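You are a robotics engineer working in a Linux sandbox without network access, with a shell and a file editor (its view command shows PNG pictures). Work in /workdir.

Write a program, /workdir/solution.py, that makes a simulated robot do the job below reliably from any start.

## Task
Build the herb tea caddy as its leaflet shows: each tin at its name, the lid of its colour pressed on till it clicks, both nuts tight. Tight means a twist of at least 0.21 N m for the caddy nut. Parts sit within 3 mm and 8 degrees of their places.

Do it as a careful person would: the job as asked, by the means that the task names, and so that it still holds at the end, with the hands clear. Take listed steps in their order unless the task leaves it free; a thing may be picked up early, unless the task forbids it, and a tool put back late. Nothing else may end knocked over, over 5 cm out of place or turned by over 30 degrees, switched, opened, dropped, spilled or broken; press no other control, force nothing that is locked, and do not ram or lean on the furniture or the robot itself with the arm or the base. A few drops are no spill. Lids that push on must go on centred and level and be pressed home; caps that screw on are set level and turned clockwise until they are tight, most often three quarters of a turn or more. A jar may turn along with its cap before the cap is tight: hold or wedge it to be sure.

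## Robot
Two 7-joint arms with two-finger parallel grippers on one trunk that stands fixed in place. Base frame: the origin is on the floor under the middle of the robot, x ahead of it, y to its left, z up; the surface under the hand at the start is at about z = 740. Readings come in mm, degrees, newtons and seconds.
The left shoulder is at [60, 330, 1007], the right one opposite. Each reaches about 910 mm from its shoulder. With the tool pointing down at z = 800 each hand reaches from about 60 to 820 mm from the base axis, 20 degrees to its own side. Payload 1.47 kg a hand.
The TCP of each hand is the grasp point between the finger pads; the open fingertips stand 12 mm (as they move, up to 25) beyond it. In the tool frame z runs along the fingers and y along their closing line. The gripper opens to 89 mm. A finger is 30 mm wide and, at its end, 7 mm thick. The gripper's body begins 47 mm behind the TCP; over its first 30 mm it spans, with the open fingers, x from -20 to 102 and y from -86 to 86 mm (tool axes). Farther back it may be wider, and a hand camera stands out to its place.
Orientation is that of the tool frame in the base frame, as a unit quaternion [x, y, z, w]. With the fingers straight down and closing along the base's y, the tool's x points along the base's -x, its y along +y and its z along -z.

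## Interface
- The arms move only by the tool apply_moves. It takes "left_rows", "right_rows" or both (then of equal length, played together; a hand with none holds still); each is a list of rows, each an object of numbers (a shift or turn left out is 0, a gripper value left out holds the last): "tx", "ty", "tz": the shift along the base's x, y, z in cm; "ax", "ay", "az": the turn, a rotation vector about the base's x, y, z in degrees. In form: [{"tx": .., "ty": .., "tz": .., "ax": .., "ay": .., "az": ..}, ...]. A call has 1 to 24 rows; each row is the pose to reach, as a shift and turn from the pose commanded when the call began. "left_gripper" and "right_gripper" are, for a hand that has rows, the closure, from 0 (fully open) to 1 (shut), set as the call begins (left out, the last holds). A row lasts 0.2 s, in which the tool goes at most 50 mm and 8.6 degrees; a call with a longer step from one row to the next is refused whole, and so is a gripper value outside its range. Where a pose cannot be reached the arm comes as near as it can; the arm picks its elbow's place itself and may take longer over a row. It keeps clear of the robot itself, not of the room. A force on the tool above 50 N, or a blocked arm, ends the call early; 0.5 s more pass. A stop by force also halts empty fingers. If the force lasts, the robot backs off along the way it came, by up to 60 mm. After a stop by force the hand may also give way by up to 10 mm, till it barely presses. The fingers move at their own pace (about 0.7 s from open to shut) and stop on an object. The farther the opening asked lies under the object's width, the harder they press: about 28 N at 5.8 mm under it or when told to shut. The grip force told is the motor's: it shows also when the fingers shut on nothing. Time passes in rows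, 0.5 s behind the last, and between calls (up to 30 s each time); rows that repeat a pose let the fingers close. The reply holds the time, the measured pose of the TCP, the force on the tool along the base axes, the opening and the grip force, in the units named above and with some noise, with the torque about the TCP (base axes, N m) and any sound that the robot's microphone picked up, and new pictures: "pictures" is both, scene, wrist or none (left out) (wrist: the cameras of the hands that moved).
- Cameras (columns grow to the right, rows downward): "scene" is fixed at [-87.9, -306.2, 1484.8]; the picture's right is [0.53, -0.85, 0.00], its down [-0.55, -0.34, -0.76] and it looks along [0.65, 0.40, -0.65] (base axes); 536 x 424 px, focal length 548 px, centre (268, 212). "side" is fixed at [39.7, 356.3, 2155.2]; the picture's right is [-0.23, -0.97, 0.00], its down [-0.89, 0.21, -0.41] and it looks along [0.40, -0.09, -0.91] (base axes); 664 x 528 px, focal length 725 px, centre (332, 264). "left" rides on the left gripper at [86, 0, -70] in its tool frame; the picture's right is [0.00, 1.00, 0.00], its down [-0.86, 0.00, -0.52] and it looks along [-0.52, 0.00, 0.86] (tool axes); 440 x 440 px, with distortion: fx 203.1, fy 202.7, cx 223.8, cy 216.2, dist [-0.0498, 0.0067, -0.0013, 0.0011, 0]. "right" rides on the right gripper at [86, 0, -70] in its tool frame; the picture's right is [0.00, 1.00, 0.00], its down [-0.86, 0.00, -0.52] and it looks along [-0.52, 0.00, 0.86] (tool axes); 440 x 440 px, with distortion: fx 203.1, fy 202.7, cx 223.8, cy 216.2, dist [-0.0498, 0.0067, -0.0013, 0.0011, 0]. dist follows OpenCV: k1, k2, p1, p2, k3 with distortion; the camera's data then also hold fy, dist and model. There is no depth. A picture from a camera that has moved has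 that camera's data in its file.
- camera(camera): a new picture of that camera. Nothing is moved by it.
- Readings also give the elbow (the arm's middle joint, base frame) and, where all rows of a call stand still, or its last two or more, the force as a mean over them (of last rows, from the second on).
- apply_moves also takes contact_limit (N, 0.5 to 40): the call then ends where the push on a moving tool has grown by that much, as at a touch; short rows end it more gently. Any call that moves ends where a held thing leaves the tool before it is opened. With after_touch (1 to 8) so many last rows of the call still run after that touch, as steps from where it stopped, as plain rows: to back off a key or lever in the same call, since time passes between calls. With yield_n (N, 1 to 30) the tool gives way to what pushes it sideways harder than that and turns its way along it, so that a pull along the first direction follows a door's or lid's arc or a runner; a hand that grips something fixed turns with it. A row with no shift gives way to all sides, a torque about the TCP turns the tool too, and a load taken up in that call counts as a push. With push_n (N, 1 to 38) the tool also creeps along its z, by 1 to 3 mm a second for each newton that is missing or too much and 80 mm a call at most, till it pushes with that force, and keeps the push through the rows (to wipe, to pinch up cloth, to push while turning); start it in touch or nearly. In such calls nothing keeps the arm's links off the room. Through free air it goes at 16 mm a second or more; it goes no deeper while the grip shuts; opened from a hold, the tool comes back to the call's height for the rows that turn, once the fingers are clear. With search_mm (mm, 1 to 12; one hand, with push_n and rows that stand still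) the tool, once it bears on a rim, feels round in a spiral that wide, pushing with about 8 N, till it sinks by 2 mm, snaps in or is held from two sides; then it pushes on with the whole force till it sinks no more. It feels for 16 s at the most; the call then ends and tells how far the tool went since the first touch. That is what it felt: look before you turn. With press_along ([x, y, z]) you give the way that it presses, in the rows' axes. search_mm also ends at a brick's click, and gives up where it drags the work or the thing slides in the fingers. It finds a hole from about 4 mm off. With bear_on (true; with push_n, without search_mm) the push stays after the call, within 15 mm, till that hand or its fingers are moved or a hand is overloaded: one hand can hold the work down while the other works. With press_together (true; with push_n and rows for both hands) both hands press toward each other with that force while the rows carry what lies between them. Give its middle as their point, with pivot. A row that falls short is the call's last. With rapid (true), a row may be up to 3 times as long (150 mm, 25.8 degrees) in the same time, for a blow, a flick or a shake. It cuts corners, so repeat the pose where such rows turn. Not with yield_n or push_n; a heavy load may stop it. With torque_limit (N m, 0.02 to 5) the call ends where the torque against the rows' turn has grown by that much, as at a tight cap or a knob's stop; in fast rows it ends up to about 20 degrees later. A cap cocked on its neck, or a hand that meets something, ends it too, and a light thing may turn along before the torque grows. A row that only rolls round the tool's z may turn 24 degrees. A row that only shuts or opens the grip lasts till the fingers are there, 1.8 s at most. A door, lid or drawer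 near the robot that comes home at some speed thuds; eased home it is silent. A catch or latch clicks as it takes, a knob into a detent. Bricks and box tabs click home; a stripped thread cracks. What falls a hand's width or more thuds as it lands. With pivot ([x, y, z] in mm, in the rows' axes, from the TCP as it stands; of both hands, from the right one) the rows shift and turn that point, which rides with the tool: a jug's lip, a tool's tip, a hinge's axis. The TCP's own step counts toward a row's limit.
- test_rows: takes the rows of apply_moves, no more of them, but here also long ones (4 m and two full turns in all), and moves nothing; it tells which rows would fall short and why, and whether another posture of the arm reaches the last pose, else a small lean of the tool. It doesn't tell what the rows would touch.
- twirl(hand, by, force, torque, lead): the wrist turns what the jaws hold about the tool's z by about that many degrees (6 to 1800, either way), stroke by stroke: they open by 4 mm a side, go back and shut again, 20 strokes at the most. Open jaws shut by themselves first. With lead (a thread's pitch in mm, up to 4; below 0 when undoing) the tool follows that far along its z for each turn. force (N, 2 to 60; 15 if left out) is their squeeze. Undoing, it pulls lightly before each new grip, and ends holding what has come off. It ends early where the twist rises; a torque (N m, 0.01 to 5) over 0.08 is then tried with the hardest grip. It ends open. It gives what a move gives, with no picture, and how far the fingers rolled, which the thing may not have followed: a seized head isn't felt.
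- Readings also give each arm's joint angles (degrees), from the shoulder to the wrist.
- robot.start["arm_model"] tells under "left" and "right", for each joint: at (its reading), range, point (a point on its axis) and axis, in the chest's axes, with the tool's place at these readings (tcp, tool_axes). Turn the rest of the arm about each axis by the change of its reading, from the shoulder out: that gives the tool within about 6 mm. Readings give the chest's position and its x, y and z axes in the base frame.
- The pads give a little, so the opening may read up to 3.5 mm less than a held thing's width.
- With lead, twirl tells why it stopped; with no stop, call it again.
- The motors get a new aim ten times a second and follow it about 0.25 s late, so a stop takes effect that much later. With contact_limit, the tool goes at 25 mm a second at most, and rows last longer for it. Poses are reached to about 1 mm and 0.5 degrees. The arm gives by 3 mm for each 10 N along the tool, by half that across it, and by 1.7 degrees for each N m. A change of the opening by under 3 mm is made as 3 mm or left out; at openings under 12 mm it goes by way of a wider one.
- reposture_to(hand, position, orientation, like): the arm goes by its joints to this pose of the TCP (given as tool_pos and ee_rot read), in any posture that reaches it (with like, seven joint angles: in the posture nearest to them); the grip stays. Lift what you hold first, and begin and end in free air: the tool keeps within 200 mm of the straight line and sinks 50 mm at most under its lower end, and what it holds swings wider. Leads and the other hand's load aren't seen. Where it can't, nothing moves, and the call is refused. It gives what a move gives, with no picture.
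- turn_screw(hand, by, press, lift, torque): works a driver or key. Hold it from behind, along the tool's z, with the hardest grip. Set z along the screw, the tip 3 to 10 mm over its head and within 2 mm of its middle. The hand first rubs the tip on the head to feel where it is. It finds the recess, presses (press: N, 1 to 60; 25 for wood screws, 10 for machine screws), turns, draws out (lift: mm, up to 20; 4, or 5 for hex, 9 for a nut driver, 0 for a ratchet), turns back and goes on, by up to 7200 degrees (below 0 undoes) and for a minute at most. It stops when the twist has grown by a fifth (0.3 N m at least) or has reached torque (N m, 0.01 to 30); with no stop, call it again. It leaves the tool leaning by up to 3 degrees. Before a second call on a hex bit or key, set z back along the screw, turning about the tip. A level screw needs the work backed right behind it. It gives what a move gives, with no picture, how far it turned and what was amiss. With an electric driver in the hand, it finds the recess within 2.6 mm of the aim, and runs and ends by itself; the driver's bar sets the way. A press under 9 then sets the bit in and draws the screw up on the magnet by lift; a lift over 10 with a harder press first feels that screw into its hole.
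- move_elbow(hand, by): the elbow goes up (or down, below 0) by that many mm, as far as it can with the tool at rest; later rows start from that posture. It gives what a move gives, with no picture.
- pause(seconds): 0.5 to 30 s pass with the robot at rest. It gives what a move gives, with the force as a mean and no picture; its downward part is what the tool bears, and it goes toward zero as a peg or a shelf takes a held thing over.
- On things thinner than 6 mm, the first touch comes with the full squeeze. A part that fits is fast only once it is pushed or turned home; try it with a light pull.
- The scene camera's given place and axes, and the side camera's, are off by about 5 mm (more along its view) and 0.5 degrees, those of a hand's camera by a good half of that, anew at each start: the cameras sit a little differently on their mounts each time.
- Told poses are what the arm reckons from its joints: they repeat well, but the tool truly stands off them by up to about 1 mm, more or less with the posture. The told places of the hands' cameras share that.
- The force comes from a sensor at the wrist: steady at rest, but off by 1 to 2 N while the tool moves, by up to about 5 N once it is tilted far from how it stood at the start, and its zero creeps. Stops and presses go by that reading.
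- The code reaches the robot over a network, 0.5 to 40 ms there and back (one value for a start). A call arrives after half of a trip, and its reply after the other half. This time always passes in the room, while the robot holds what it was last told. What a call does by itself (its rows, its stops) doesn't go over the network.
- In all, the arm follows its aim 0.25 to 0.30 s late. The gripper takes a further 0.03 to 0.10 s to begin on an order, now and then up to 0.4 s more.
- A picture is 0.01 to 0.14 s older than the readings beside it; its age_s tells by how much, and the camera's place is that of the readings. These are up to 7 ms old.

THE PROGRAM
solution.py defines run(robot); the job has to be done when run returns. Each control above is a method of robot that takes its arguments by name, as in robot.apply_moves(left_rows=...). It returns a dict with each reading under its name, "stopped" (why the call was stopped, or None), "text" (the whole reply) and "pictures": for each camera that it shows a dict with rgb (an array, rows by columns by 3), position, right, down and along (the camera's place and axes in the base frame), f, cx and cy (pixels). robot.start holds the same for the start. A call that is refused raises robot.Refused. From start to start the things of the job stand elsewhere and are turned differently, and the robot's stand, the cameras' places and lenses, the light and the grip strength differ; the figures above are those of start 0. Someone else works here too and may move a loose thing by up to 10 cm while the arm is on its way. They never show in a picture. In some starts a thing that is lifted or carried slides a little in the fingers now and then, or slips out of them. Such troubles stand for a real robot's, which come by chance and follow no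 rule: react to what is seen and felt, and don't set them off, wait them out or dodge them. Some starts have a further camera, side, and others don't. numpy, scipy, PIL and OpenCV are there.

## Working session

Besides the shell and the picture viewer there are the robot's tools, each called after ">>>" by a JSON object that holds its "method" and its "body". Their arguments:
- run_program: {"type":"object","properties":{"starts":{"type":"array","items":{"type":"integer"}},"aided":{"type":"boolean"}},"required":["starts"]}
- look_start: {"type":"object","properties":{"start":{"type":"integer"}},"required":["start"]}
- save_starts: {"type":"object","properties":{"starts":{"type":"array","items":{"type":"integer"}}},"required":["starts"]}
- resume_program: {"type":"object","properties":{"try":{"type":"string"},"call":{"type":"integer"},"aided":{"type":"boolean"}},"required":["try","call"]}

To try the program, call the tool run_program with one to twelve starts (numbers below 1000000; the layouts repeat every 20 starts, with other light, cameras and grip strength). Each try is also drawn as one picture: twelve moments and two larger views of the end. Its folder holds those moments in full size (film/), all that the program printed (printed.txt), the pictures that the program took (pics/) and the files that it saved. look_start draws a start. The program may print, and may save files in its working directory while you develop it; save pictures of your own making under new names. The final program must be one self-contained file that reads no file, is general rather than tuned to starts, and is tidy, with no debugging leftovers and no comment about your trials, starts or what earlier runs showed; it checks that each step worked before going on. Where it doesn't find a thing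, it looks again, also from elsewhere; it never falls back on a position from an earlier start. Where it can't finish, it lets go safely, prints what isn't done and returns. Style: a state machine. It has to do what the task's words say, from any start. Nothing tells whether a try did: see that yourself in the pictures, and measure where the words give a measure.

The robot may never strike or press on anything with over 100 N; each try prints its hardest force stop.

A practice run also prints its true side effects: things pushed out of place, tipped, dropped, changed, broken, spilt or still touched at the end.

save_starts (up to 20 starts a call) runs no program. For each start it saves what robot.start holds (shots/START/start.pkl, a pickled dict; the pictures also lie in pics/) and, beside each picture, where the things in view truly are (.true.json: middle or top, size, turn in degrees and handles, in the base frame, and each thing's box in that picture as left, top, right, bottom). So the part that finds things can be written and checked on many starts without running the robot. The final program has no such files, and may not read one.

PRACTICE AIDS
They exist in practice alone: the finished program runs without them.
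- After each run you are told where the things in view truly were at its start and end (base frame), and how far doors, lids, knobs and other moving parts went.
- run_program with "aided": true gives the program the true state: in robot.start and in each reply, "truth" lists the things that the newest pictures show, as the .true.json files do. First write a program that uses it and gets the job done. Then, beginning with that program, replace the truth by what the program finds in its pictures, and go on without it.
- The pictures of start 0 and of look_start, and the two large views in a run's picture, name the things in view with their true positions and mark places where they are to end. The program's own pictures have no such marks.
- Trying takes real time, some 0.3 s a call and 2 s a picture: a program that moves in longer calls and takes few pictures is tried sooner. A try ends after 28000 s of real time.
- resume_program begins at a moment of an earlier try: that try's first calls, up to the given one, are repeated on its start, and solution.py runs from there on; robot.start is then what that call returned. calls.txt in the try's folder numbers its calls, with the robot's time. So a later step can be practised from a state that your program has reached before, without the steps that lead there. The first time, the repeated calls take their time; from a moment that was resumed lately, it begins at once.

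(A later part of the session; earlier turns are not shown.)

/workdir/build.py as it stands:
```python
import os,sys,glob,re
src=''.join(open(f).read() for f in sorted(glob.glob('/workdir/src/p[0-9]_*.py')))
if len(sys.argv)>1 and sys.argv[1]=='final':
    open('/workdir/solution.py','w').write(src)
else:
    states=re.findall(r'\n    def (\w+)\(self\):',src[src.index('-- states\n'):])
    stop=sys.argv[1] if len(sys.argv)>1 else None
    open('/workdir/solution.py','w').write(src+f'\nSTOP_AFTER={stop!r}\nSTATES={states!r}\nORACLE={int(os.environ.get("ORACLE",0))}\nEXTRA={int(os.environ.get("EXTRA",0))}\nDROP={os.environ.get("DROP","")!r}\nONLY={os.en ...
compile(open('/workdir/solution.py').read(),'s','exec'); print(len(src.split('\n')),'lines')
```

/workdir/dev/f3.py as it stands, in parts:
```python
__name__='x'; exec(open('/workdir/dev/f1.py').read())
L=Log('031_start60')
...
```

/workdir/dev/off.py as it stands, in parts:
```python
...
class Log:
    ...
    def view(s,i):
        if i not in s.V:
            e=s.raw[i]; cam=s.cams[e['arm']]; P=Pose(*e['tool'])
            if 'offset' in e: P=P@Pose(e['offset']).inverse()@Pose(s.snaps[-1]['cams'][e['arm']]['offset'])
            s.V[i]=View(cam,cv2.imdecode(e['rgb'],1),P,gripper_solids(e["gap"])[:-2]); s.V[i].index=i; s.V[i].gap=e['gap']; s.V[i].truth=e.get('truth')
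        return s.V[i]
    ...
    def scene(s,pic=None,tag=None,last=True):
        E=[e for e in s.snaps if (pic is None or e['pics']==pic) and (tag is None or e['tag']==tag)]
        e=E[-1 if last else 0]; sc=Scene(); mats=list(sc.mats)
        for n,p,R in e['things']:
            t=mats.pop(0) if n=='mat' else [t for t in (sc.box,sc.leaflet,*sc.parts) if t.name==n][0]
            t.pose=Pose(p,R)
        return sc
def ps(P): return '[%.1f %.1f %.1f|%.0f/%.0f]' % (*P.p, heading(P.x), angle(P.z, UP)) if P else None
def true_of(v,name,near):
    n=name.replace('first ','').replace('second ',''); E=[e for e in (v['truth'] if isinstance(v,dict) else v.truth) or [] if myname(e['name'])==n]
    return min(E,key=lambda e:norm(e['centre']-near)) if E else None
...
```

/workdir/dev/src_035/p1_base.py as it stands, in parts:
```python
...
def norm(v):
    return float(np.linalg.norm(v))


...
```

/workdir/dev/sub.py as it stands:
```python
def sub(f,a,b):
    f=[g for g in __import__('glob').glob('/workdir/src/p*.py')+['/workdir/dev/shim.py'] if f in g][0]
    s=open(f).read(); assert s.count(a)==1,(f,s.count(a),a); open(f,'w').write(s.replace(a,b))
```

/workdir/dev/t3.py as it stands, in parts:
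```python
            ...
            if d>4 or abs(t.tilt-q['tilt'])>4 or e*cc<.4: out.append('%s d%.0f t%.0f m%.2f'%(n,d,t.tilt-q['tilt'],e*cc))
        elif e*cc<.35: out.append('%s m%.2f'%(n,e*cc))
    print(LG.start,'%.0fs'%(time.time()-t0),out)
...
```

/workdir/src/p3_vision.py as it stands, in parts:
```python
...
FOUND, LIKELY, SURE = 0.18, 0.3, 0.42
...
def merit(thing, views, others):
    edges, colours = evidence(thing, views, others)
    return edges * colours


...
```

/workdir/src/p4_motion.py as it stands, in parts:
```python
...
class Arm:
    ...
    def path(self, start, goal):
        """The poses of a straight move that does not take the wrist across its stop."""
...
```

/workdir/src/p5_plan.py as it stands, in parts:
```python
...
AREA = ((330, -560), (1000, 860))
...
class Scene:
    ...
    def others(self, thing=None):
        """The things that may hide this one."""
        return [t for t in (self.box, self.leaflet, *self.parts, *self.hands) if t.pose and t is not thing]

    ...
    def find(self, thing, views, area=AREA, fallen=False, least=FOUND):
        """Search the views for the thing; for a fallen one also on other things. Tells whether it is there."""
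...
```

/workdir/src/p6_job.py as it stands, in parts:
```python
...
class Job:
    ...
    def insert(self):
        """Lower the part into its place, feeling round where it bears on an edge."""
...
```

```bash
cd /workdir && export OMP_NUM_THREADS=1 && cat > dev/s1.py <<'E'
exec(open('/workdir/dev/f1.py').read())
import os
runs=sorted(os.path.basename(r) for r in glob.glob(sys.argv[2]))[int(sys.argv[1])::2]
for run in runs:
    try: L=Log(run)
    except Exception: continue
    for e in L.snaps:
        if e['tag']!='search': continue
        prev=[q for q in L.snaps if q['call']<e['call'] and q['tag'] in('recover','choose')][-1]
        ids=[i for i in L.raw if prev['pics']<i<=e['pics']]
        if len(ids)!=3: continue
        sc=L.scene(pic=e['pics'],tag='search',last=False); part=[p for p in sc.parts if p.name==e['part']][0]; old=part.pose and part.middle; V=[L.view(i) for i in ids]
        c=np.mean([v.tool.p for v in V],0); part.pose=None; t=time.time()
        ok=sc.find(part,V,(c[:2]-230,c[:2]+230),True,LIKELY); T=true_of(V[-1],part.name,c) or true_of(V[0],part.name,c)
        print(run,ids[0],part.name,ok and '%s m%.2f'%(ps(part.pose),merit(part,V,sc.others(part))),'dold',ok and old is not None and round(norm(part.middle-old),1),'dtrue',T and ok and (part.middle-T['centre'],round(part.tilt),T['tilt']),'%.0fs'%(time.time()-t),flush=True)
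E
timeout 560 python dev/s1.py 0 'runs/03[3-8]*' > /tmp/o0 2>&1 & timeout 560 python dev/s1.py 1 'runs/03[3-8]*' > /tmp/o1 2>&1; wait; cat /tmp/o0 /tmp/o1 | sed 's/array//'
```

```text
035_start106 42 green tin [531.3 68.5 798.4|0/1] m0.58 dold 0.0 dtrue (([ 0.3,  0.9, -1.6]), 1, 0) 19s
036_start107 28 pink tin [749.6 6.7 809.7|0/0] m0.70 dold 0.0 dtrue (([-0.4, -1.2,  0.7]), 0, 0) 1s
036_start110 61 blue tin [757.9 -100.0 810.4|0/2] m0.49 dold 0.1 dtrue (([ 1.7, -2. ,  1.4]), 2, 0) 11s
036_start110 115 handle [856.2 683.2 749.7|115/88] m0.49 dold 203.9 dtrue (([-0.9, -0.1, -4.7]), 88, 95) 16s
036_start110 118 handle [963.9 872.1 778.4|-180/93] m0.31 dold 221.8 dtrue (([143.9, 165.1,  27.2]), 93, 95) 18s
036_start110 121 handle [856.6 682.2 744.8|114/97] m0.53 dold 239.5 dtrue (([-0.7,  0. , -2.9]), 97, 95) 18s
036_start110 138 handle False dold False dtrue False 18s
036_start110 141 handle [856.1 682.1 744.6|113/99] m0.56 dold 0.1 dtrue (([-1.1,  0. , -2.2]), 99, 95) 20s
036_start110 144 handle [856.2 682.2 743.8|113/99] m0.53 dold 0.1 dtrue (([-1. ,  0.1, -3. ]), 99, 95) 20s
036_start110 147 handle [856.2 682.0 744.0|113/99] m0.54 dold 0.2 dtrue (([-1. , -0.2, -2.7]), 99, 95) 19s
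037_start115 17 long divider [539.7 410.3 784.5|90/0] m0.81 dold 0.1 dtrue (([-0.3, -0.7, -0.8]), 0, 0) 1s
037_start115 121 handle [679.1 413.7 825.5|29/2] m0.58 dold 0.1 dtrue (([-1.3, -0.2, -1.4]), 2, 2) 20s
037_start117 60 blue tin [611.1 -248.4 775.5|-102/87] m0.49 dold 0.0 dtrue (([-0.5,  0. ,  1.8]), 87, 90) 14s
037_start117 76 pink lid [466.3 -35.5 765.6|-0/2] m0.72 dold 0.1 dtrue (([0.1, 0.3, 2.6]), 2, 0) 1s
037_start117 131 first nut [466.3 415.2 761.6|0/5] m0.79 dold 0.2 dtrue None 1s
038_start130 25 second cross divider [644.8 499.9 752.9|-90/125] m0.77 dold 0.0 dtrue (([ 0.8, -2. ,  1.3]), 125, 124) 5s
038_start130 32 second cross divider [571.1 -83.4 768.2|3/89] m0.73 dold 22.5 dtrue (([-0.9, -1.2,  0.9]), 89, 90) 9s
038_start130 37 green lid [514.0 -43.1 765.0|0/1] m0.74 dold 0.0 dtrue (([ 0. , -0.2,  2. ]), 1, 0) 1s
033_start83 21 first cross divider [610.6 583.6 784.8|89/1] m0.75 dold 0.0 dtrue (([-0.7,  0.6, -0.4]), 1, 0) 1s
033_start83 34 pink tin [728.9 17.0 809.1|-0/1] m0.76 dold 0.0 dtrue (([0.5, 1. , 0.1]), 1, 0) 1s
033_start87 66 pink lid [545.8 77.5 762.3|-0/0] m0.77 dold 0.0 dtrue (([ 0.8,  0.5, -0.7]), 0, 0) 1s
035_start104 59 blue tin [620.1 44.1 808.4|0/1] m0.61 dold 0.0 dtrue (([ 0.2,  0.3, -0.6]), 1, 0) 15s
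035_start104 109 second nut [466.8 674.7 762.3|0/6] m0.59 dold 0.1 dtrue None 13s
036_start100 33 green tin [783.1 -42.3 801.7|-0/0] m0.46 dold 1.0 dtrue (([-0.8, -0.2,  1.7]), 0, 0) 15s
036_start105 39 green tin [399.1 69.0 762.9|-177/88] m0.62 dold 0.1 dtrue (([-1.2, -0.5, -1.2]), 88, 90) 17s
037_start114 40 yellow tin [798.7 -55.0 798.0|0/1] m0.55 dold 0.2 dtrue (([-0.4,  0.7, -2. ]), 1, 0) 11s
037_start116 21 long divider [426.8 140.5 759.6|-85/99] m0.73 dold 4.0 dtrue (([ 0.8,  0.4, -3.6]), 99, 111) 5s
037_start130 56 yellow tin [490.6 120.1 803.2|0/1] m0.53 dold 0.8 dtrue (([-0.8, -0.8,  3.2]), 1, 0) 14s
037_start130 137 handle [607.1 164.8 829.4|-30/90] m0.54 dold 277.7 dtrue (([-0.1, -1.8,  2.3]), 90, 89) 29s
037_start130 186 handle [673.7 910.8 773.4|-179/88] m0.34 dold 486.9 dtrue (([ 46.4, 667.8, -54.8]), 88, 89) 18s
```

```bash
cd /workdir && export OMP_NUM_THREADS=1 && cat > /tmp/e.py <<'E'
import sys; sys.path.insert(0,'dev')
from sub import sub
sub('p6','''            if scene.find(part, views, (centre[:2] - 230, centre[:2] + 230), part.disturbed, LIKELY):
''','''            if scene.find(part, views, around(centre, 230), part.disturbed, LIKELY):
''')
sub('p6','(centre[:2] - 300, centre[:2] + 300))','around(centre, 300))')
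sub('p5','''class Scene:
''','''def around(point, reach):
    """The piece of the table's area round the point."""
    centre = np.clip(point[:2], *AREA)
    return np.clip([centre - reach, centre + reach], *AREA)


class Scene:
''')
E
python /tmp/e.py; ONLY=divider,handle,nut python build.py
```

```text
2139 lines
```

>>> {"method": "run_program", "body": {"starts": [116,110,107], "aided": true}}

```text
start 116: the program ran to its end; ended at 654 s after 333 calls; force stops 0; side effects: none; picture: runs/039_start116/film.png
truly, at the start (base frame, mm): herb caddy box middle [628.0, 204.0, 774.0], turned -91.0 degrees; long divider middle [591.0, 512.0, 767.0], turned -89.0 degrees; cross divider middle [669.0, 586.0, 767.0], turned -89.0 degrees; cross divider middle [672.0, 442.0, 767.0], turned -89.0 degrees; chamomile tin middle [778.0, -198.0, 779.0], turned -95.0 degrees; mint tin middle [816.0, -101.0, 774.0], turned 24.0 degrees; horchata tin middle [745.0, -19.0, 779.0], turned -164.0 degrees; aniseed tin middle [673.0, -182.0, 779.0], turned -90.0 degrees; guayusa tin middle [673.0, -100.0, 779.0], turned -90.0 degrees; verbena tin middle [673.0, -18.0, 779.0], turned -90.0 degrees; caddy handle middle [628.0, 563.0, 786.0], turned 92.0 degrees; yellow tin lid middle [505.0, -225.0, 756.0], turned -171.0 degrees; green tin lid middle [515.0, -100.0, 756.0], turned -90.0 degrees; pink tin lid middle [515.0, -18.0, 756.0], turned -90.0 degrees; blue tin lid middle [584.0, -257.0, 747.0], turned 80.0 degrees; purple tin lid middle [593.0, -100.0, 756.0], turned -90.0 degrees
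truly, at the end (base frame, mm): herb caddy box middle [625.0, 202.0, 774.0], turned -91.0 degrees; long divider middle [626.0, 203.0, 770.0], turned 89.0 degrees; cross divider middle [627.0, 233.0, 770.0], turned 179.0 degrees; cross divider middle [625.0, 173.0, 770.0], turned 179.0 degrees; chamomile tin middle [778.0, -198.0, 779.0], turned -95.0 degrees; mint tin middle [816.0, -101.0, 774.0], turned 24.0 degrees; horchata tin middle [745.0, -19.0, 779.0], turned -164.0 degrees; aniseed tin middle [673.0, -182.0, 779.0], turned -90.0 degrees; guayusa tin middle [673.0, -100.0, 779.0], turned -90.0 degrees; verbena tin middle [673.0, -18.0, 779.0], turned -90.0 degrees; caddy handle middle [626.0, 203.0, 831.0], turned -91.0 degrees; yellow tin lid middle [505.0, -225.0, 756.0], turned -171.0 degrees; green tin lid middle [515.0, -100.0, 756.0], turned -90.0 degrees; pink tin lid middle [515.0, -18.0, 756.0], turned -90.0 degrees; blue tin lid middle [584.0, -257.0, 747.0], turned 80.0 degrees; purple tin lid middle [593.0, -100.0, 756.0], turned -90.0 degrees
                                                                                                                                                                                                                                                                                                                                                                                                                                                                                                                                                                                                                                                                                                                                                                                                                                                                                                                                                                                                                                                                                                                                                                                                                                                                                                                                                                   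                                                                                                                                                                                                                                                                                                                                                                                                                                                                                                                                                                                                                                                                                                                                                                                                                                                                                                                                                                                                                                                           
J [ 45.3  47.9  28.9 161.8  22.2  86.7 111.6] rss 355 MB
SUMMARY calls 333 pics 42 clock 654 cpu 108 searches 0; skipped None; miss None; not done []; troubles None

start 110: the program ran to its end; ended at 626 s after 322 calls; force stops 0; side effects: none; picture: runs/039_start110/film.png
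truly, at the start (base frame, mm): herb caddy box middle [630.0, 233.0, 774.0], turned -27.0 degrees; long divider middle [596.0, 572.0, 767.0], turned -89.0 degrees; cross divider middle [675.0, 645.0, 767.0], turned -89.0 degrees; cross divider middle [677.0, 501.0, 767.0], turned -89.0 degrees; chamomile tin middle [776.0, -143.0, 779.0], turned -13.0 degrees; mint tin middle [736.0, -57.0, 779.0], turned 173.0 degrees; horchata tin middle [755.0, 32.0, 779.0], turned -90.0 degrees; aniseed tin middle [673.0, -132.0, 779.0], turned -90.0 degrees; guayusa tin middle [659.0, -43.0, 779.0], turned 167.0 degrees; verbena tin middle [687.0, 44.0, 779.0], turned 116.0 degrees; caddy handle middle [770.0, 646.0, 786.0], turned 114.0 degrees; yellow tin lid middle [499.0, -165.0, 756.0], turned 156.0 degrees; green tin lid middle [515.0, -50.0, 756.0], turned -90.0 degrees; pink tin lid middle [515.0, 32.0, 756.0], turned -90.0 degrees; blue tin lid middle [570.0, -211.0, 747.0], turned 178.0 degrees; purple tin lid middle [593.0, -50.0, 756.0], turned -90.0 degrees
truly, at the end (base frame, mm): herb caddy box middle [630.0, 234.0, 774.0], turned -27.0 degrees; long divider middle [630.0, 234.0, 770.0], turned 153.0 degrees; cross divider middle [604.0, 248.0, 770.0], turned -117.0 degrees; cross divider middle [657.0, 221.0, 770.0], turned -117.0 degrees; chamomile tin middle [776.0, -143.0, 779.0], turned -13.0 degrees; mint tin middle [736.0, -57.0, 779.0], turned 173.0 degrees; horchata tin middle [755.0, 32.0, 779.0], turned -90.0 degrees; aniseed tin middle [673.0, -132.0, 779.0], turned -90.0 degrees; guayusa tin middle [659.0, -43.0, 779.0], turned 167.0 degrees; verbena tin middle [687.0, 44.0, 779.0], turned 116.0 degrees; caddy handle middle [631.0, 234.0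, 831.0], turned -27.0 degrees; yellow tin lid middle [499.0, -165.0, 756.0], turned 156.0 degrees; green tin lid middle [515.0, -50.0, 756.0], turned -90.0 degrees; pink tin lid middle [515.0, 32.0, 756.0], turned -90.0 degrees; blue tin lid middle [570.0, -211.0, 747.0], turned 178.0 degrees; purple tin lid middle [593.0, -50.0, 756.0], turned -90.0 degrees
                                                                                                                                                                                                                                                                                                                                                                                                                                                                                                                                                                                                                                                                                                                                                                                                                                                                                                                                                                                                                                                                                                                                                                                                                                                                                                                                                                                                                                                                                                                                                                                                                                                                                                                                                                                                                                                                                                                                                                                                                                                                                                                      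                                                                                                                                                                                                                                                                                                        
J [ 42.9  57.9  30.9 161.7  19.8  85.2 110.8] rss 355 MB
SUMMARY calls 322 pics 38 clock 626 cpu 106 searches 0; skipped None; miss None; not done []; troubles None

start 107: the program ran to its end; ended at 754 s after 386 calls; force stops 0; side effects: none; picture: runs/039_start107/film.png
truly, at the start (base frame, mm): herb caddy box middle [623.0, 293.0, 774.0], turned -89.0 degrees; long divider middle [586.0, 608.0, 767.0], turned -92.0 degrees; cross divider middle [669.0, 677.0, 767.0], turned -92.0 degrees; cross divider middle [663.0, 533.0, 767.0], turned -92.0 degrees; chamomile tin middle [757.0, -92.0, 779.0], turned 96.0 degrees; mint tin middle [818.0, 4.0, 770.0], turned 64.0 degrees; horchata tin middle [775.0, 100.0, 779.0], turned -81.0 degrees; aniseed tin middle [673.0, -82.0, 779.0], turned -90.0 degrees; guayusa tin middle [673.0, 0.0, 779.0], turned -90.0 degrees; verbena tin middle [695.0, 80.0, 779.0], turned 166.0 degrees; caddy handle middle [716.0, 630.0, 790.0], turned 94.0 degrees; yellow tin lid middle [509.0, -71.0, 756.0], turned 160.0 degrees; green tin lid middle [515.0, 0.0, 756.0], turned -90.0 degrees; pink tin lid middle [515.0, 82.0, 756.0], turned -90.0 degrees; blue tin lid middle [551.0, -164.0, 747.0], turned 97.0 degrees; purple tin lid middle [593.0, 0.0, 756.0], turned -90.0 degrees
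truly, at the end (base frame, mm): herb caddy box middle [621.0, 292.0, 774.0], turned -89.0 degrees; long divider middle [621.0, 293.0, 770.0], turned 91.0 degrees; cross divider middle [622.0, 262.0, 770.0], turned -179.0 degrees; cross divider middle [621.0, 322.0, 770.0], turned -179.0 degrees; chamomile tin middle [757.0, -92.0, 779.0], turned 96.0 degrees; mint tin middle [818.0, 4.0, 770.0], turned 64.0 degrees; horchata tin middle [775.0, 100.0, 779.0], turned -81.0 degrees; aniseed tin middle [673.0, -82.0, 779.0], turned -90.0 degrees; guayusa tin middle [673.0, 0.0, 779.0], turned -90.0 degrees; verbena tin middle [695.0, 80.0, 779.0], turned 166.0 degrees; caddy handle middle [622.0, 292.0, 831.0], turned -89.0 degrees; yellow tin lid middle [509.0, -71.0, 756.0], turned 160.0 degrees; green tin lid middle [515.0, 0.0, 756.0], turned -90.0 degrees; pink tin lid middle [515.0, 82.0, 756.0], turned -90.0 degrees; blue tin lid middle [551.0, -164.0, 747.0], turned 97.0 degrees; purple tin lid middle [593.0, 0.0, 756.0], turned -90.0 degrees
                                                                                                                                                                                                                                                                                                                                                                                                                                                                                                                                                                                                                                                                                                                                                                                                                                                                                                                                                                                                                                                                                                                                                                                                                                                                                                                                                                                     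                                                                                                                                                                                                                                                                                                                                                                                                                                                                                                                                                                                                                                                                                                                                                                                                                                                                                  
J [ 42.4  58.7  28.1 162.   20.3  85.2 112.9] rss 362 MB
SUMMARY calls 386 pics 49 clock 754 cpu 130 searches 1; skipped None; miss None; not done []; troubles ['handle/aim: the handle left the fingers', 'handle/set_down: something is in the way on the spot', 'handle/set_down: something is in the way on the spot']
```

```bash
cd /workdir; ls; ls runs | tail -8; wc -l src/*.py; W=190 ./lg 039_start107 'MAKE_ROOM' 120
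```

```text
build.py
cal0.pkl
dev
geo.py
lg
mont.py
pics
runs
sh.py
shots
solution.py
src
start0
truth.pkl
v
037_start119
037_start130
038_start107
038_start116
038_start130
039_start107
039_start110
039_start116
   122 src/p1_base.py
   296 src/p2_shapes.py
   414 src/p3_vision.py
   202 src/p4_motion.py
   474 src/p5_plan.py
   630 src/p6_job.py
  2138 total
MAKE_ROOM: first cross divider  (t 132)
plan handle left tool [717.2 623.0 841.1|93.5/16.2] tw249 slack19 pitch16 gap38 spot [481.2 288.5 822.0|-90.0/0.0] 0.0s
LOCATE: handle  (t 132)
plan handle left tool [717.2 623.0 841.1|93.5/16.2] tw249 slack19 pitch16 gap38 spot [481.2 288.5 822.0|-90.0/0.0] 0.0s
#58 l n22 {gr0.57} -> [699.7 544.4 902.0|59.0/12.9] F[-0.9, -0.8, 0.3] T-0.04 g37.7/0 
#59 l n6 {gr0.57} -> [718.1 603.6 908.1|93.4/16.1] F[-0.6, -0.4, -0.1] T-0.05 g37.7/0 
refit handle v19(15) ok e0.83 c0.62 d[-0.3 -0.4  0.5] r[0.  0.  0.1] -> [716.6 629.0 831.3|93.6/0.2]
true handle d[ 0.7 -0.9  0.3] tilt0(0) yaw-0.4 
refit handle v19(1) ok e0.84 c0.66 d[-0.1 -0.6  0. ] r[-0.  0. -0.] -> [716.4 628.4 831.5|93.5/0.2]
true handle d[ 0.5 -1.4  0.5] tilt0(0) yaw-0.5 
PICK: handle  (t 140)
#61 l n4  -> [717.3 611.1 879.7|93.4/16.1] F[-0.6, -0.3, 0.5] T-0.05 g37.7/0 
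#62 l n10 {cl4} -> [716.8 622.4 842.4|93.5/16.1] F[-0.5, -0.3, 0.3] T-0.04 g37.7/0 
refit handle v20(16) ok e0.69 c0.50 d[ 0.2  0.5 -0.3] r[-0.  0.  0.] -> [716.6 628.9 831.2|93.5/0.2]
true handle d[ 0.7 -0.9  0.2] tilt0(0) yaw-0.5 
refit handle v20(1) ok e0.85 c0.50 d[ 0.  -0.5 -0. ] r[ 0.  0. -0.] -> [716.6 628.5 831.5|93.5/0.2]
true handle d[ 0.7 -1.4  0.5] tilt0(0) yaw-0.5 
#64 l n2 {gr1.0} -> [716.6 622.3 842.1|93.4/16.1] F[-0.5, -0.2, 0.1] T-0.04 g18.0/28 
LIFT: handle  (t 145)
#65 l n2  -> [716.5 622.2 846.6|93.4/16.1] F[-0.4, -0.1, -0.6] T-0.04 g18.0/28 
#66 l n7  -> [717.3 621.8 912.4|93.4/16.1] F[-0.4, -0.3, -1.2] T-0.04 g18.0/28 
CARRY: handle  (t 148)
AIM: handle  (t 148)
#67 l n22  -> [538.3 374.2 937.8|-42.0/8.1] F[-0.6, -0.1, -1.0] T0.03 g18.0/28 
#68 l n10  -> [481.2 294.7 902.6|-89.9/15.8] F[-0.3, 0.3, 0.2] T0.04 g0.0/23 heard: thud|row 10 the held thing left the tool; the commanded pose is now the measured one
!!TROUBLE the handle left the fingers
handle: the handle left the fingers
RECOVER: handle  (t 156)
#69 l n2 {gr0.91} -> [481.2 294.6 902.5|-89.9/15.8] F[-0.4, 0.1, 0.2] T0.05 g7.9/0 
#70 l n2  -> [481.2 294.6 902.5|-89.9/15.8] F[-0.4, 0.2, 0.2] T0.05 g7.9/0 
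SEARCH: handle  (t 158)
#71 l n6 {gr0.0} -> [459.7 243.6 960.1|-115.3/0.2] F[-0.3, 0.1, 0.2] T0.00 g88.8/0 
#73 l n17 {gr0.0} -> [530.7 283.9 960.1|-5.6/0.0] F[-0.7, -0.3, 0.1] T0.01 g88.8/0 
#75 l n17 {gr0.0} -> [468.9 337.1 960.4|104.5/0.2] F[-0.2, -0.2, 0.4] T0.00 g88.8/0 
refit box v23(3) ok e0.96 c0.75 d[ 0.2 -0.1 -0. ] r[-0. -0. -0.] -> [623.4 292.6 789.7|-89.0/0.0]
true box d[ 0.4 -0.4  0.7] yaw0.0
find handle e0.86 c0.67 [478.1 288.0 821.6|91.4/0.4] 23s
LOCATE: handle  (t 168)
plan handle left tool [478.0 288.0 828.6|-88.6/0.4] tw97 slack295 pitch0 gap38 spot [481.2 288.5 822.0|90.0/0.0] 0.1s
#77 l n22 {gr0.57} -> [475.8 299.2 912.1|-47.3/0.3] F[-0.6, -0.2, 0.2] T0.01 g37.9/0 
#78 l n7 {gr0.57} -> [476.9 287.6 898.1|-88.5/0.3] F[-0.2, 0.1, 0.5] T0.01 g37.9/0 
refit handle v24(4) ok e0.88 c0.58 d[ 0.2 -0.   0.1] r[-0.1  0.1  0.1] -> [478.3 288.0 821.6|91.5/0.3]
true handle d[ 0.5 -0.1 -0.4] tilt0(0) yaw0.5 
refit handle v24(1) ok e0.93 c0.59 d[ 0.1 -0.3 -0. ] r[-0.  0.  0.] -> [478.4 287.7 822.4|91.5/0.3]
true handle d[ 0.6 -0.4  0.4] tilt0(0) yaw0.5 
PICK: handle  (t 198)
#80 l n4  -> [477.7 287.7 869.3|-88.6/0.1] F[-0.2, 0.0, 0.4] T0.01 g37.9/0 
#81 l n11 {cl4} -> [478.2 287.7 829.2|-88.6/0.1] F[-0.7, -0.3, 0.2] T0.01 g37.9/0 
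refit handle v25(5) ok e0.74 c0.42 d[-0.   0.3 -0.7] r[-0.   0.1 -0.1] -> [478.4 288.1 821.7|91.5/0.2]
true handle d[ 0.5 -0.1 -0.3] tilt0(0) yaw0.5 
refit handle v25(1) ok e0.82 c0.37 d[ 0.1  0.2 -0. ] r[-0.   0.  -0.1] -> [478.4 288.3 822.4|91.3/0.2]
true handle d[0.5 0.2 0.4] tilt0(0) yaw0.3 
#83 l n2 {gr1.0} -> [478.0 287.7 829.5|-88.5/0.2] F[-1.1, -0.4, 0.5] T-0.06 g18.0/28 
LIFT: handle  (t 204)
#84 l n2  -> [478.8 287.8 835.3|-88.5/0.4] F[-0.2, 0.8, 1.8] T0.01 g18.0/27 
#85 l n7  -> [478.3 287.6 899.5|-88.5/0.3] F[-0.4, 0.0, -0.8] T0.00 g18.0/28 
CARRY: handle  (t 207)
AIM: handle  (t 207)
#86 l n6  -> [481.0 287.6 898.8|-90.0/0.2] F[-0.9, 0.1, -0.6] T0.01 g18.0/28 
refit handle v26(1) ok e0.43 c0.31 d[0.7 0.3 0.6] r[-0.  -0.5  0.1] -> [480.7 287.5 891.4|89.9/0.6]
true handle d[ 0.8 -0.1  5.4] tilt-0(1) yaw-0.1 MISS
SET_DOWN: handle  (t 209)
#88 l n3  -> [481.0 288.6 854.4|-90.0/0.4] F[-0.2, 0.1, -0.8] T0.01 g18.0/28 
#89 l n15 {cl3} -> [481.9 289.0 835.2|-90.0/0.4] F[-1.0, -0.1, 0.8] T-0.05 g18.0/28 row 10 TOUCH
#90 l n8 {cl3} -> [481.8 289.0 835.2|-90.0/0.3] F[-0.6, -0.5, -0.4] T0.03 g18.0/27 row 2 TOUCH
#91 l n8 {cl3} -> [481.9 289.1 835.1|-90.0/0.4] F[-0.1, -0.2, -0.6] T0.01 g18.0/27 row 2 TOUCH
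!!TROUBLE something is in the way on the spot
handle: something is in the way on the spot
RECOVER: handle  (t 214)
#92 l n4  -> [481.6 288.9 919.2|-90.0/0.4] F[-0.3, 0.1, -1.1] T0.00 g18.0/28 
SET_ASIDE: handle  (t 216)
AIM: handle  (t 216)
#93 l n12  -> [750.7 308.3 898.9|-90.0/0.3] F[-0.4, -0.3, -1.1] T0.01 g18.0/28 
refit handle v27(1) ok e0.54 c0.29 d[0.2 0.1 0.4] r[-0.  -0.3  0.1] -> [750.5 307.9 891.1|89.9/0.4]
true handle d[-0.5 -0.8  5.1] tilt0(0) yaw-0.1 MISS
SET_DOWN: handle  (t 219)
#95 l n3  -> [751.2 309.3 854.7|-90.0/0.6] F[-0.4, -0.4, -0.7] T0.01 g18.0/28 
#96 l n15 {cl3} -> [752.2 309.1 834.9|-89.8/0.5] F[-0.2, 0.0, 0.5] T0.02 g18.0/28 row 11 TOUCH
#97 l n7 {cl3} -> [752.0 309.1 834.9|-89.8/0.5] F[-0.1, 0.0, 0.6] T0.00 g18.0/28 row 3 TOUCH
#98 l n7 {cl3} -> [752.0 309.1 834.9|-89.8/0.5] F[-0.1, 0.0, 0.4] T0.02 g18.0/28 row 2 TOUCH
!!TROUBLE something is in the way on the spot
handle: something is in the way on the spot
RECOVER: handle  (t 225)
#99 l n4  -> [751.5 309.3 920.7|-89.8/0.9] F[-0.3, -0.1, -0.9] T0.01 g18.0/28 
CARRY: handle  (t 226)
SET_ASIDE: handle  (t 226)
AIM: handle  (t 226)
#100 l n12  -> [480.9 308.7 899.3|-89.9/0.6] F[-0.4, -0.2, -0.9] T0.01 g18.0/28 
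refit handle v28(1) ok e0.56 c0.29 d[0.  0.1 0.3] r[-0.  -0.1  0. ] -> [480.8 308.3 891.2|90.0/0.1]
true handle d[ 0.8 -0.6  5.2] tilt0(0) yaw0.0 MISS
SET_DOWN: handle  (t 230)
#102 l n3  -> [481.2 308.6 854.7|-89.9/0.6] F[-0.7, -0.2, -0.7] T0.01 g18.0/28 
#103 l n15 {cl3} -> [482.1 308.6 835.0|-89.9/0.6] F[-0.8, -0.1, 0.4] T0.08 g18.0/28 row 10 TOUCH
#104 l n2 {gr0.57} -> [482.1 308.6 835.0|-89.9/0.6] F[-0.1, -0.3, 0.3] T0.01 g38.4/0 
#105 l n7  -> [481.1 310.0 905.2|-89.9/0.8] F[-0.2, 0.0, 0.3] T0.01 g38.4/0 
refit handle v29(1) ok e0.85 c0.61 d[ 0.5  0.1 -0. ] r[-0.  -0.   0.3] -> [481.7 308.6 822.0|90.3/0.0]
true handle d[-0.3 -0.4 -0. ] tilt0(0) yaw0.3 
CHOOSE: handle  (t 236)
LOCATE: first cross divider  (t 236)
plan first cross divider left tool [669.6 674.2 800.0|87.2/8.0] tw238 slack38 pitch8 gap28 spot None 0.0s
#107 l n22 {gr0.68} -> [638.4 606.1 876.7|60.0/6.4] F[-0.7, -0.4, 0.6] T-0.01 g28.3/0 
#108 l n7 {gr0.68} -> [668.8 664.2 869.7|87.1/8.0] F[-0.4, 0.0, 0.1] T-0.01 g28.3/0 
refit first cross divider v30(15) ok e0.62 c0.65 d[-0.  -0.1  0.1] r[ 0.1 -0.2  0.2] -> [669.8 677.0 785.4|87.4/0.6]
true cross divider d[1.  0.  0.2] tilt1(0) yaw-0.6 
refit first cross divider v30(1) ok e0.94 c0.75 d[-0.  -1.9 -0. ] r[0.  0.  0.2] -> [669.8 675.1 785.6|87.5/0.6]
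true cross divider d[ 1.  -1.9  0.3] tilt1(0) yaw-0.5 
PICK: first cross divider  (t 243)
#110 l n4  -> [668.6 666.4 839.7|87.8/8.4] F[-0.2, -0.3, 0.4] T0.00 g28.3/0 
#111 l n11 {cl4} -> [669.6 672.3 800.6|87.8/8.4] F[-0.6, -0.1, 0.6] T-0.01 g28.3/0 
refit first cross divider v31(16) ok e0.75 c0.94 d[-0.1  1.4  0.2] r[ 0.1 -0.3 -0. ] -> [669.7 676.6 785.8|87.5/0.9]
true cross divider d[ 1.  -0.4  0.5] tilt1(0) yaw-0.5 
refit first cross divider v31(1) ok e0.83 c0.94 d[ 0.  -0.3  0. ] r[-0.  -0.   0.2] -> [669.8 676.2 785.7|87.7/0.9]
true cross divider d[ 1.  -0.7  0.5] tilt1(0) yaw-0.3 
#113 l n2 {gr1.0} -> [669.5 672.4 800.4|87.7/8.1] F[-0.7, -0.4, 0.8] T-0.01 g7.9/28 
LIFT: first cross divider  (t 249)
#114 l n2  -> [669.5 672.5 805.2|87.7/8.0] F[-0.4, -0.2, -0.1] T-0.01 g7.9/28 
#115 l n7  -> [669.8 672.5 870.1|87.7/8.0] F[-0.5, -0.4, -0.2] T-0.02 g7.9/28 
CARRY: first cross divider  (t 252)
AIM: first cross divider  (t 252)
#116 l n18  -> [620.1 262.3 864.2|1.2/8.3] F[0.0, -0.1, 0.3] T0.01 g7.9/28 
```

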